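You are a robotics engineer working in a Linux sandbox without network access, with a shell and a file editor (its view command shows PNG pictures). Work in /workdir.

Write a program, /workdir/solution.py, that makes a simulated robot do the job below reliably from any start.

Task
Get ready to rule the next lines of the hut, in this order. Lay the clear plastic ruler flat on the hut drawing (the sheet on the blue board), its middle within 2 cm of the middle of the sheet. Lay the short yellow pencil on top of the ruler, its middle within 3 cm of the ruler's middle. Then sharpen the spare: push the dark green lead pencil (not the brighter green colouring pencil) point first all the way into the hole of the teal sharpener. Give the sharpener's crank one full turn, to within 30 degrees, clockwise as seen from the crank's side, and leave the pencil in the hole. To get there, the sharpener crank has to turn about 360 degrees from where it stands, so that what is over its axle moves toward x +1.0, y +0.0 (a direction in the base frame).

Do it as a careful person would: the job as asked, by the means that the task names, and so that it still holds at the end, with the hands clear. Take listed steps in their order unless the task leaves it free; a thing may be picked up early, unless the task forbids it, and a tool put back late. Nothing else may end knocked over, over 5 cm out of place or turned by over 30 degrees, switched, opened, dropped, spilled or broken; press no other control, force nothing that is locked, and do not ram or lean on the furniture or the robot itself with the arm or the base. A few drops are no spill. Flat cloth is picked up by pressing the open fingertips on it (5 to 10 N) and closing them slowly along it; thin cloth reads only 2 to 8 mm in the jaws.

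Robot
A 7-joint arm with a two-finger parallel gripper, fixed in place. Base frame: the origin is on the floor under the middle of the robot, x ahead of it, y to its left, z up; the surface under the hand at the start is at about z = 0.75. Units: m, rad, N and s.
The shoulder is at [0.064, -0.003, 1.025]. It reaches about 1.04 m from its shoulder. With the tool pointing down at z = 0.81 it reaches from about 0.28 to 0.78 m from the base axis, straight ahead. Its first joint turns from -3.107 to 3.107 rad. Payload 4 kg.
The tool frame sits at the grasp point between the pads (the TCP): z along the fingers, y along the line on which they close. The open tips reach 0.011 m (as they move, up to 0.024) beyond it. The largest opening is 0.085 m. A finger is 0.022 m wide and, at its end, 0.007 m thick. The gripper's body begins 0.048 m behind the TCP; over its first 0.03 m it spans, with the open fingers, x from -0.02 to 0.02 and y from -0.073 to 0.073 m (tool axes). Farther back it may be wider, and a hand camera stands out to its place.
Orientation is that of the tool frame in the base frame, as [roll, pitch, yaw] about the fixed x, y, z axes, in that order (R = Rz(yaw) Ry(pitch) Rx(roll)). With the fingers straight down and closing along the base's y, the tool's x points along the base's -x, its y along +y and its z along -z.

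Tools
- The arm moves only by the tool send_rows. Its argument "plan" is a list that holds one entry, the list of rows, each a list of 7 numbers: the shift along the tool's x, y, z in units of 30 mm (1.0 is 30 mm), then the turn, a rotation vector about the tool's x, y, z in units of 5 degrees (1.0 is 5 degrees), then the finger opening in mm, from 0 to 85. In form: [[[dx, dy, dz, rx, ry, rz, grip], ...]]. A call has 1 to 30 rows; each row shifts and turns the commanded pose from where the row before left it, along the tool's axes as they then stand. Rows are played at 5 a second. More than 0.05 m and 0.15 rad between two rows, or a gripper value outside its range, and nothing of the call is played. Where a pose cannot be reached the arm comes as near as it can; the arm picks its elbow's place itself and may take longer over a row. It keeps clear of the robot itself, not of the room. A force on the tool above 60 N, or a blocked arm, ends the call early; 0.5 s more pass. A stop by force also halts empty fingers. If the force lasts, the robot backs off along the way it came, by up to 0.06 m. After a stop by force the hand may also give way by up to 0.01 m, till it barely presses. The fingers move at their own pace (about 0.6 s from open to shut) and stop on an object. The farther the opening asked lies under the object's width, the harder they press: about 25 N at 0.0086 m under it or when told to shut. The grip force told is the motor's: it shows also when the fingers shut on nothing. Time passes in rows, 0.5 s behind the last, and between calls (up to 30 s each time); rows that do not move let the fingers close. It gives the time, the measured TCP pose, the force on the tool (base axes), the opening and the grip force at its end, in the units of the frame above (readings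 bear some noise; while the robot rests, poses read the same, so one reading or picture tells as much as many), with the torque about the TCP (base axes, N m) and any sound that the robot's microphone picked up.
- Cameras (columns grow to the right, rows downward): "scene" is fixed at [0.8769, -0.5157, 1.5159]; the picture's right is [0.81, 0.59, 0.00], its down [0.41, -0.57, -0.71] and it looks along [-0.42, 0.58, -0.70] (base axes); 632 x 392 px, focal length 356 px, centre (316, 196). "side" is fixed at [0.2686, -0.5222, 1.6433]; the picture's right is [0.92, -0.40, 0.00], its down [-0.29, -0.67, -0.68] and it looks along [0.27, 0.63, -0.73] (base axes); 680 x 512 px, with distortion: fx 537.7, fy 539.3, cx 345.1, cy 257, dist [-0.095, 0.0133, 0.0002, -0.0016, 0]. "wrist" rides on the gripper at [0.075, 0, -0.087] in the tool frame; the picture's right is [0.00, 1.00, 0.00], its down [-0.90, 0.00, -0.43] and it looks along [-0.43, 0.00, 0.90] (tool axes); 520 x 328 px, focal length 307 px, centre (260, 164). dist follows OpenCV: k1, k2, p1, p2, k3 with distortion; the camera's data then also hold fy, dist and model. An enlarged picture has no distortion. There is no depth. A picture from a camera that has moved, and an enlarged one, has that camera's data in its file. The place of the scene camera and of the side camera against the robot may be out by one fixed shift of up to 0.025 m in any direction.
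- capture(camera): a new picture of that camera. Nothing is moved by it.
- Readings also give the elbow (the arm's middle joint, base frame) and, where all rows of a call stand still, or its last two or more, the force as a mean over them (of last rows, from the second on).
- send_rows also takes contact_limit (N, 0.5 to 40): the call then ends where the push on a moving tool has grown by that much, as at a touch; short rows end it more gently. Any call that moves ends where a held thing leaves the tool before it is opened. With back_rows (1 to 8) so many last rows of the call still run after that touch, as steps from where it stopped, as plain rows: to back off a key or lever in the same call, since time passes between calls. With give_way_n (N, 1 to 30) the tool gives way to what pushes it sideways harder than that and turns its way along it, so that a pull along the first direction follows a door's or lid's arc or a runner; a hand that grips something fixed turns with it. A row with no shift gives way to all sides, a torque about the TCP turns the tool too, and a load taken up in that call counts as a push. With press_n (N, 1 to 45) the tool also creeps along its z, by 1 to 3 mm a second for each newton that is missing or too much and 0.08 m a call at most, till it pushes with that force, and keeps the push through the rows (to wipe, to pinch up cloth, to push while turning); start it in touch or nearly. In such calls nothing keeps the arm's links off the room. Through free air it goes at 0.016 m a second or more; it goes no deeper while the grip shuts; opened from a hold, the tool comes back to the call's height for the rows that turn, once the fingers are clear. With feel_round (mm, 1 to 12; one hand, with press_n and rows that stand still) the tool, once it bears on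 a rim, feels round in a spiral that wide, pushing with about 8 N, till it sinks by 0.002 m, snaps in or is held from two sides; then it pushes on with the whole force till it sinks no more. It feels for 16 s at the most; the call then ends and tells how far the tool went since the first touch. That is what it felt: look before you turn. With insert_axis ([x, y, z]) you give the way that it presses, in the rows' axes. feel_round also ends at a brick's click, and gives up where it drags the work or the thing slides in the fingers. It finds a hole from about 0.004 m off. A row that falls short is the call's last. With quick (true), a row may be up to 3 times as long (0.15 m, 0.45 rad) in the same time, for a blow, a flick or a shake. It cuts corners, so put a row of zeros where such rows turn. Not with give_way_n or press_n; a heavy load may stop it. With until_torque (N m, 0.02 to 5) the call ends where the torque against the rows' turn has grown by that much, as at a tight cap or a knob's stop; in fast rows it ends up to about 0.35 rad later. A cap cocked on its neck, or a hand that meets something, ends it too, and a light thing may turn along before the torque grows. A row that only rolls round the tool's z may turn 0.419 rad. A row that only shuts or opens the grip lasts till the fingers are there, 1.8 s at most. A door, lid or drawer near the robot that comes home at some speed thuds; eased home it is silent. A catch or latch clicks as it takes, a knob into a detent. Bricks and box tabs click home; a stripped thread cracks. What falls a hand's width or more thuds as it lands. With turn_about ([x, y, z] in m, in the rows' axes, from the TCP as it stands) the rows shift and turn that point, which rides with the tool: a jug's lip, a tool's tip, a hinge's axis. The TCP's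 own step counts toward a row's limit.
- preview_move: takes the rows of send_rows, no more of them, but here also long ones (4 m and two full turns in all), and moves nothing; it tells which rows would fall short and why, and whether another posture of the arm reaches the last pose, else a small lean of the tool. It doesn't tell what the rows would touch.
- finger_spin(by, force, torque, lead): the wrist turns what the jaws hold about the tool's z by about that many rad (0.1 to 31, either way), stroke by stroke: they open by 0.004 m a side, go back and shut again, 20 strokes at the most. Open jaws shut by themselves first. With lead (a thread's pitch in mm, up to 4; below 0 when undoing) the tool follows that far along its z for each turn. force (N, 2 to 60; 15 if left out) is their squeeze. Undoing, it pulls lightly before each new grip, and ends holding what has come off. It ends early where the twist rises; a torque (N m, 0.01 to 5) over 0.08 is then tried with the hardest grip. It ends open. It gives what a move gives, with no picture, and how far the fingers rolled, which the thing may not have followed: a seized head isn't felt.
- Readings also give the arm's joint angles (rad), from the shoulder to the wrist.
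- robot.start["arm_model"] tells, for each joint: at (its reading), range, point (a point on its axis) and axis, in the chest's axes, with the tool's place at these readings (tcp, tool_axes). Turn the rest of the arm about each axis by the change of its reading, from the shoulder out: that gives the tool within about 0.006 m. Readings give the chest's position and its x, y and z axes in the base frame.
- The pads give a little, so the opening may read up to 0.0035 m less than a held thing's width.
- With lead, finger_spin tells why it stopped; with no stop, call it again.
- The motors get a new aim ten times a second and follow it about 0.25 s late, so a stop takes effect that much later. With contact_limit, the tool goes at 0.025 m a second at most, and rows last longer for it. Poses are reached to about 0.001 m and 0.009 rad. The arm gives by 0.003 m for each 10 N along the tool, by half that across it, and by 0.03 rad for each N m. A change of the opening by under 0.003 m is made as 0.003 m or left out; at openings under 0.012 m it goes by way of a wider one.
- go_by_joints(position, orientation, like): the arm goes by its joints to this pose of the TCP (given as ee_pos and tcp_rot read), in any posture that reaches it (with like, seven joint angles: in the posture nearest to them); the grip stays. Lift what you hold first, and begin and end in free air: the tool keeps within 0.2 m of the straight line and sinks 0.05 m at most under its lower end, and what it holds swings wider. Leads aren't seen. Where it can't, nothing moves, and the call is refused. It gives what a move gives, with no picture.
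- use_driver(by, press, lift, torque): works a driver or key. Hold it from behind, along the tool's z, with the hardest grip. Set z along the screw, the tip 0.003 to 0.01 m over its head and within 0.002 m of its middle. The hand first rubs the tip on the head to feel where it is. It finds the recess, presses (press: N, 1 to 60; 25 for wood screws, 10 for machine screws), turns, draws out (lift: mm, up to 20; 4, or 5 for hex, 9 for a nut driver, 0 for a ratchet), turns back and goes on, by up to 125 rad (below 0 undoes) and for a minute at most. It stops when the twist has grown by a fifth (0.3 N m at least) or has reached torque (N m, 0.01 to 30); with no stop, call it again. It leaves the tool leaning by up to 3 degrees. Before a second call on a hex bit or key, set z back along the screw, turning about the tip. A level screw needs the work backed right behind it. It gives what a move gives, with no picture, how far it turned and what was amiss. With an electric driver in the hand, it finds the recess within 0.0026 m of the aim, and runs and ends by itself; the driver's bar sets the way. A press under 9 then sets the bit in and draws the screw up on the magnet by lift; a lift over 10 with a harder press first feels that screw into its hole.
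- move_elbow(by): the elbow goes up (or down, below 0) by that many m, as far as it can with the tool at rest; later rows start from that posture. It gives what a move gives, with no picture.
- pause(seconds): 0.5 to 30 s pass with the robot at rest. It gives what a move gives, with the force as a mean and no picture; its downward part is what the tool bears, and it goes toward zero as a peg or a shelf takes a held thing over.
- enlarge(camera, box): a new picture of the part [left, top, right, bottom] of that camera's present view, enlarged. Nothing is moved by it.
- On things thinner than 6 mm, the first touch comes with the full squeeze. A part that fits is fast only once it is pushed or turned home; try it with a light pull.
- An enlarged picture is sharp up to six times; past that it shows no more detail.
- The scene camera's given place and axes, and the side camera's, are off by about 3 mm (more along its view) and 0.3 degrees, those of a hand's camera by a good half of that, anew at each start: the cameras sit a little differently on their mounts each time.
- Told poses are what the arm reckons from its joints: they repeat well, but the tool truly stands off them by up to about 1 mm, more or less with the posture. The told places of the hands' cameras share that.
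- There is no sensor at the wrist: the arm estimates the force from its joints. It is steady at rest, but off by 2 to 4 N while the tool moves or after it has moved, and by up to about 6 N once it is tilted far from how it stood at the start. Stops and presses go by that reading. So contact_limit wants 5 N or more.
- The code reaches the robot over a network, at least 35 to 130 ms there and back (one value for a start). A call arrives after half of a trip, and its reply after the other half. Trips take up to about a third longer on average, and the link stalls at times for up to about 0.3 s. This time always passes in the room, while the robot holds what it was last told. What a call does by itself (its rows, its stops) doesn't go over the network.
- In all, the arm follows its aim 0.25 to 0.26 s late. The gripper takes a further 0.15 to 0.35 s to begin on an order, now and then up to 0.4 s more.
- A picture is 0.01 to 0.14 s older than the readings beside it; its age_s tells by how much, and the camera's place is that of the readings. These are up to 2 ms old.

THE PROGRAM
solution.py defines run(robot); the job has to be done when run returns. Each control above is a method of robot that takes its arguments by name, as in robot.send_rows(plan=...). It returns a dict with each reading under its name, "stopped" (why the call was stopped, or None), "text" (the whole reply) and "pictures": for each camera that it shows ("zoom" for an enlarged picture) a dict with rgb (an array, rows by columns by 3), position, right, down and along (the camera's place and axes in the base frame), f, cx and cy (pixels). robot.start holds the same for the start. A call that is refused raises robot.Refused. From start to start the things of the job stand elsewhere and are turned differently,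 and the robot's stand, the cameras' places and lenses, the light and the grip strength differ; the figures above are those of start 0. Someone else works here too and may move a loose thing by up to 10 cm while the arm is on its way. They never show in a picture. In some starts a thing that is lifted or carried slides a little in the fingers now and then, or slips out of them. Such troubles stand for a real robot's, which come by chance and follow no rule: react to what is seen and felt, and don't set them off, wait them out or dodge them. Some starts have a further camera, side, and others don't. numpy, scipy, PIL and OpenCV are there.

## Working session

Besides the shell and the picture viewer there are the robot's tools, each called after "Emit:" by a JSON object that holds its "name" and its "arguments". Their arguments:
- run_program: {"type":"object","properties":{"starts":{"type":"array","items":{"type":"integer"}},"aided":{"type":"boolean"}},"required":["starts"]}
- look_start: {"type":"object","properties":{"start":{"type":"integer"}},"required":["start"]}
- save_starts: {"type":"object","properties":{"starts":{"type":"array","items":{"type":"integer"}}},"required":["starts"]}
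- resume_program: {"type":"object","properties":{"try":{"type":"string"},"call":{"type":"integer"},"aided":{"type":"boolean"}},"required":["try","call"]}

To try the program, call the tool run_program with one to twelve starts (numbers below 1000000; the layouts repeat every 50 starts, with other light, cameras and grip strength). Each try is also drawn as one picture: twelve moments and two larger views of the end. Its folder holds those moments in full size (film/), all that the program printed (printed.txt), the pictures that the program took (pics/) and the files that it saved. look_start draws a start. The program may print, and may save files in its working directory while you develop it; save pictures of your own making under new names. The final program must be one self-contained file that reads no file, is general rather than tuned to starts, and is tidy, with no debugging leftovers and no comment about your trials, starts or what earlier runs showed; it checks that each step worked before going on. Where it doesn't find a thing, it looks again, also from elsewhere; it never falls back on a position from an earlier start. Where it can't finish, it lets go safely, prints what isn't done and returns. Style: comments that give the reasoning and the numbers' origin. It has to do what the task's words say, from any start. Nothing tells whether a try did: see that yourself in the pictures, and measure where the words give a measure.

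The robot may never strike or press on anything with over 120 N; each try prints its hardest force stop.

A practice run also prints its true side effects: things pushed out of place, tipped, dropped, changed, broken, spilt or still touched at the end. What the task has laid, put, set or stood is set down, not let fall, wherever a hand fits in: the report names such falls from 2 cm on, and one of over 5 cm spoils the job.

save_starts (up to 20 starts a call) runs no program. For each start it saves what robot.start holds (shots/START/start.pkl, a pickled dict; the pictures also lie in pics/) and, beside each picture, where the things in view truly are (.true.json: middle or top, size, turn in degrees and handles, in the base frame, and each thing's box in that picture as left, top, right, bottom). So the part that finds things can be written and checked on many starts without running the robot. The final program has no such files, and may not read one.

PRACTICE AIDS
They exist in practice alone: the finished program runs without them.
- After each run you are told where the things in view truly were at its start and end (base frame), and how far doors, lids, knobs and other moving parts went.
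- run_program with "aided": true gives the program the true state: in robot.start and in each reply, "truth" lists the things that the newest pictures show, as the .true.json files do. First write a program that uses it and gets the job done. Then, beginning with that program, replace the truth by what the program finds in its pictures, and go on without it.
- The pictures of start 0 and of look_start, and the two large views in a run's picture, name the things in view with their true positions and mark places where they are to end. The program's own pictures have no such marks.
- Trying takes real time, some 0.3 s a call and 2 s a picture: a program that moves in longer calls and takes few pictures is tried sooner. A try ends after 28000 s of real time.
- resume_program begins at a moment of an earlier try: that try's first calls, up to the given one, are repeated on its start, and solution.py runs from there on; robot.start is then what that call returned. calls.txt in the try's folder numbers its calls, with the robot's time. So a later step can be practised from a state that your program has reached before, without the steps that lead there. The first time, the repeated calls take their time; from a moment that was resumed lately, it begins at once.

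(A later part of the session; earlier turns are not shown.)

View /tmp/s308617.png

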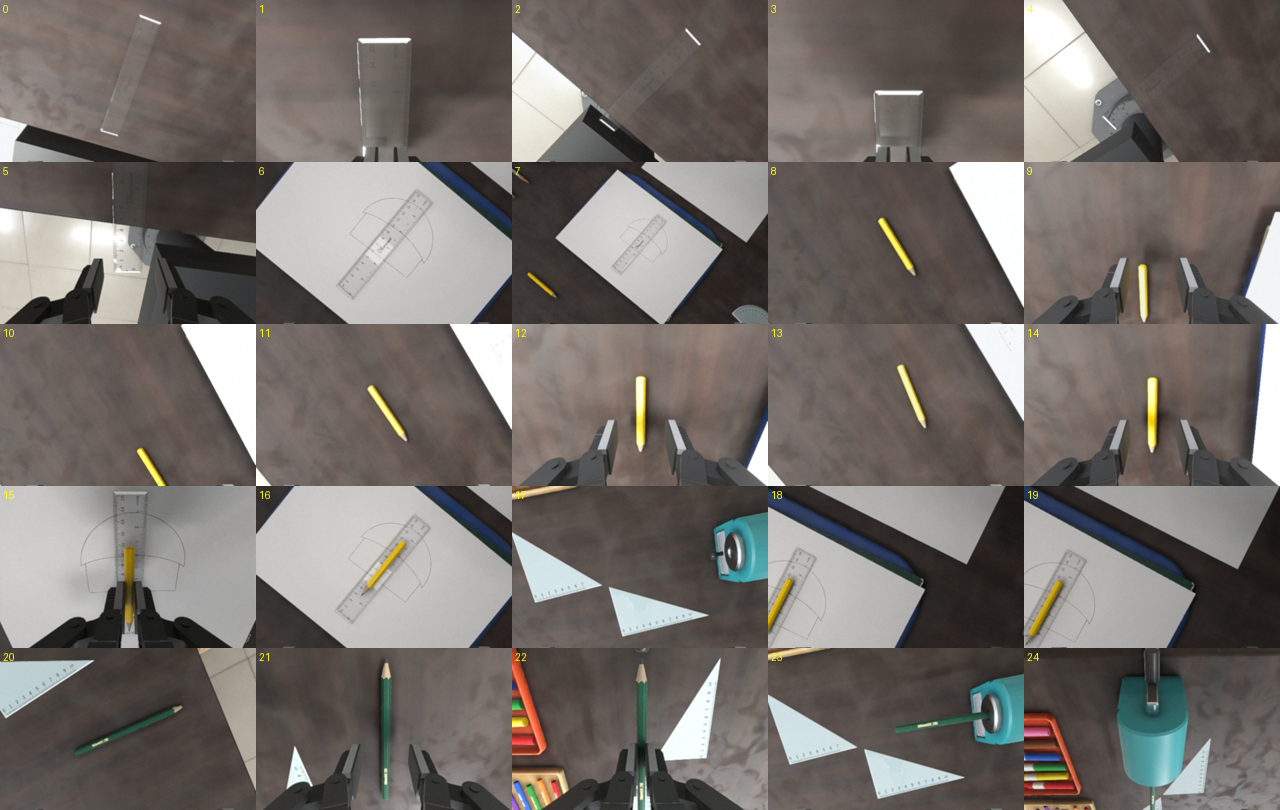

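View /tmp/s362404.png

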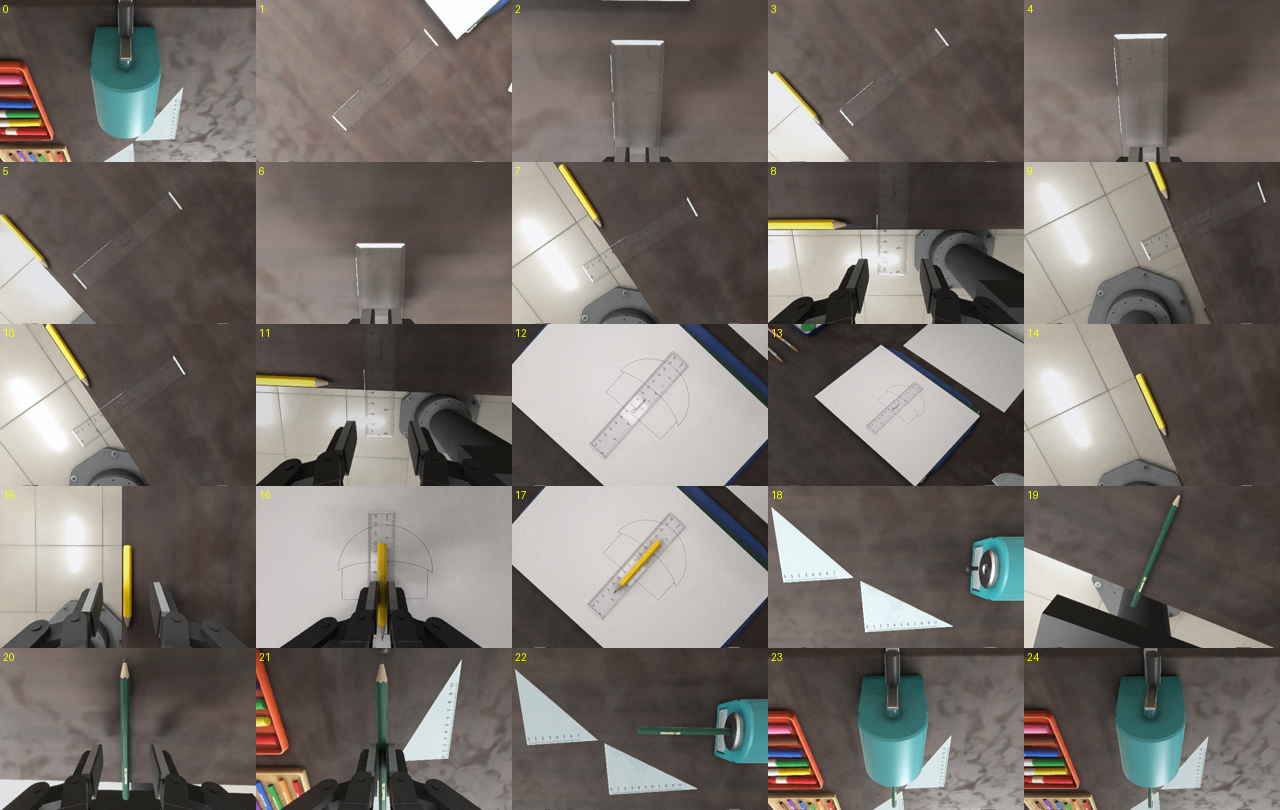

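View /tmp/s866776.png

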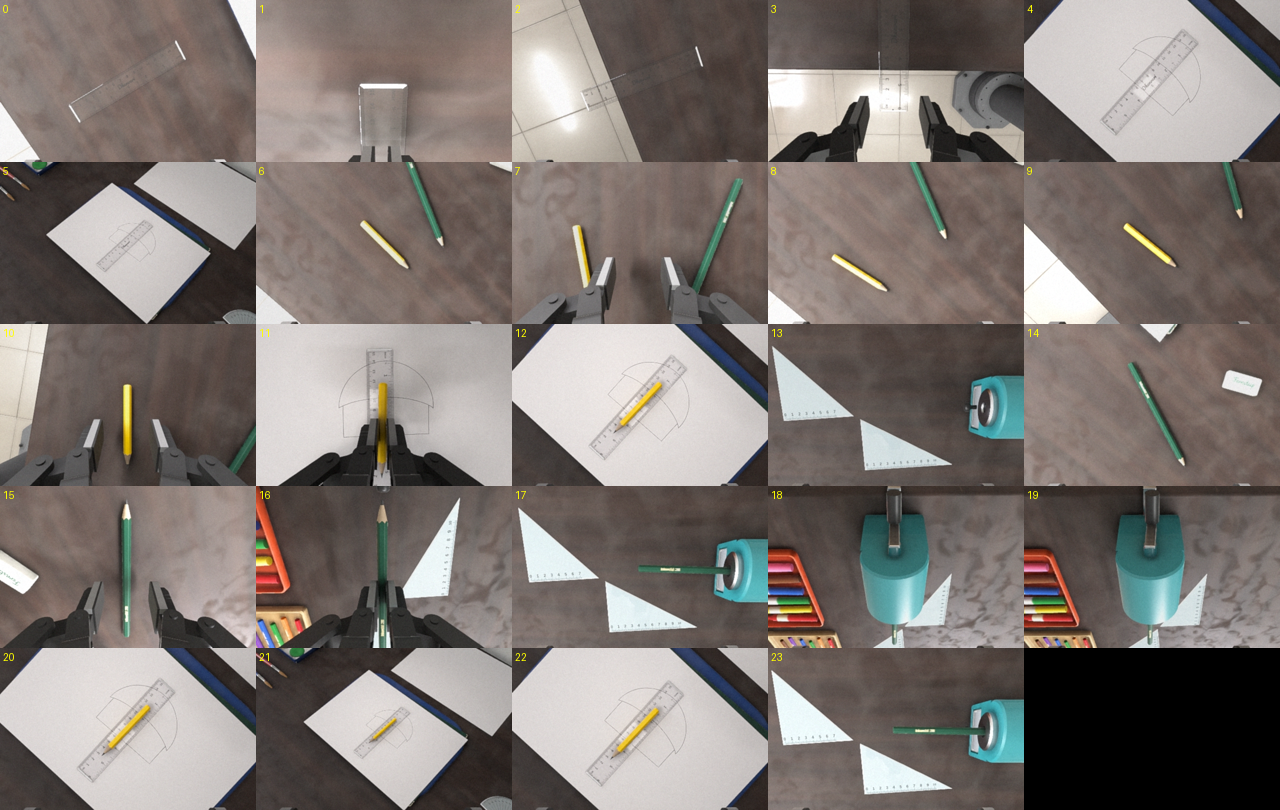

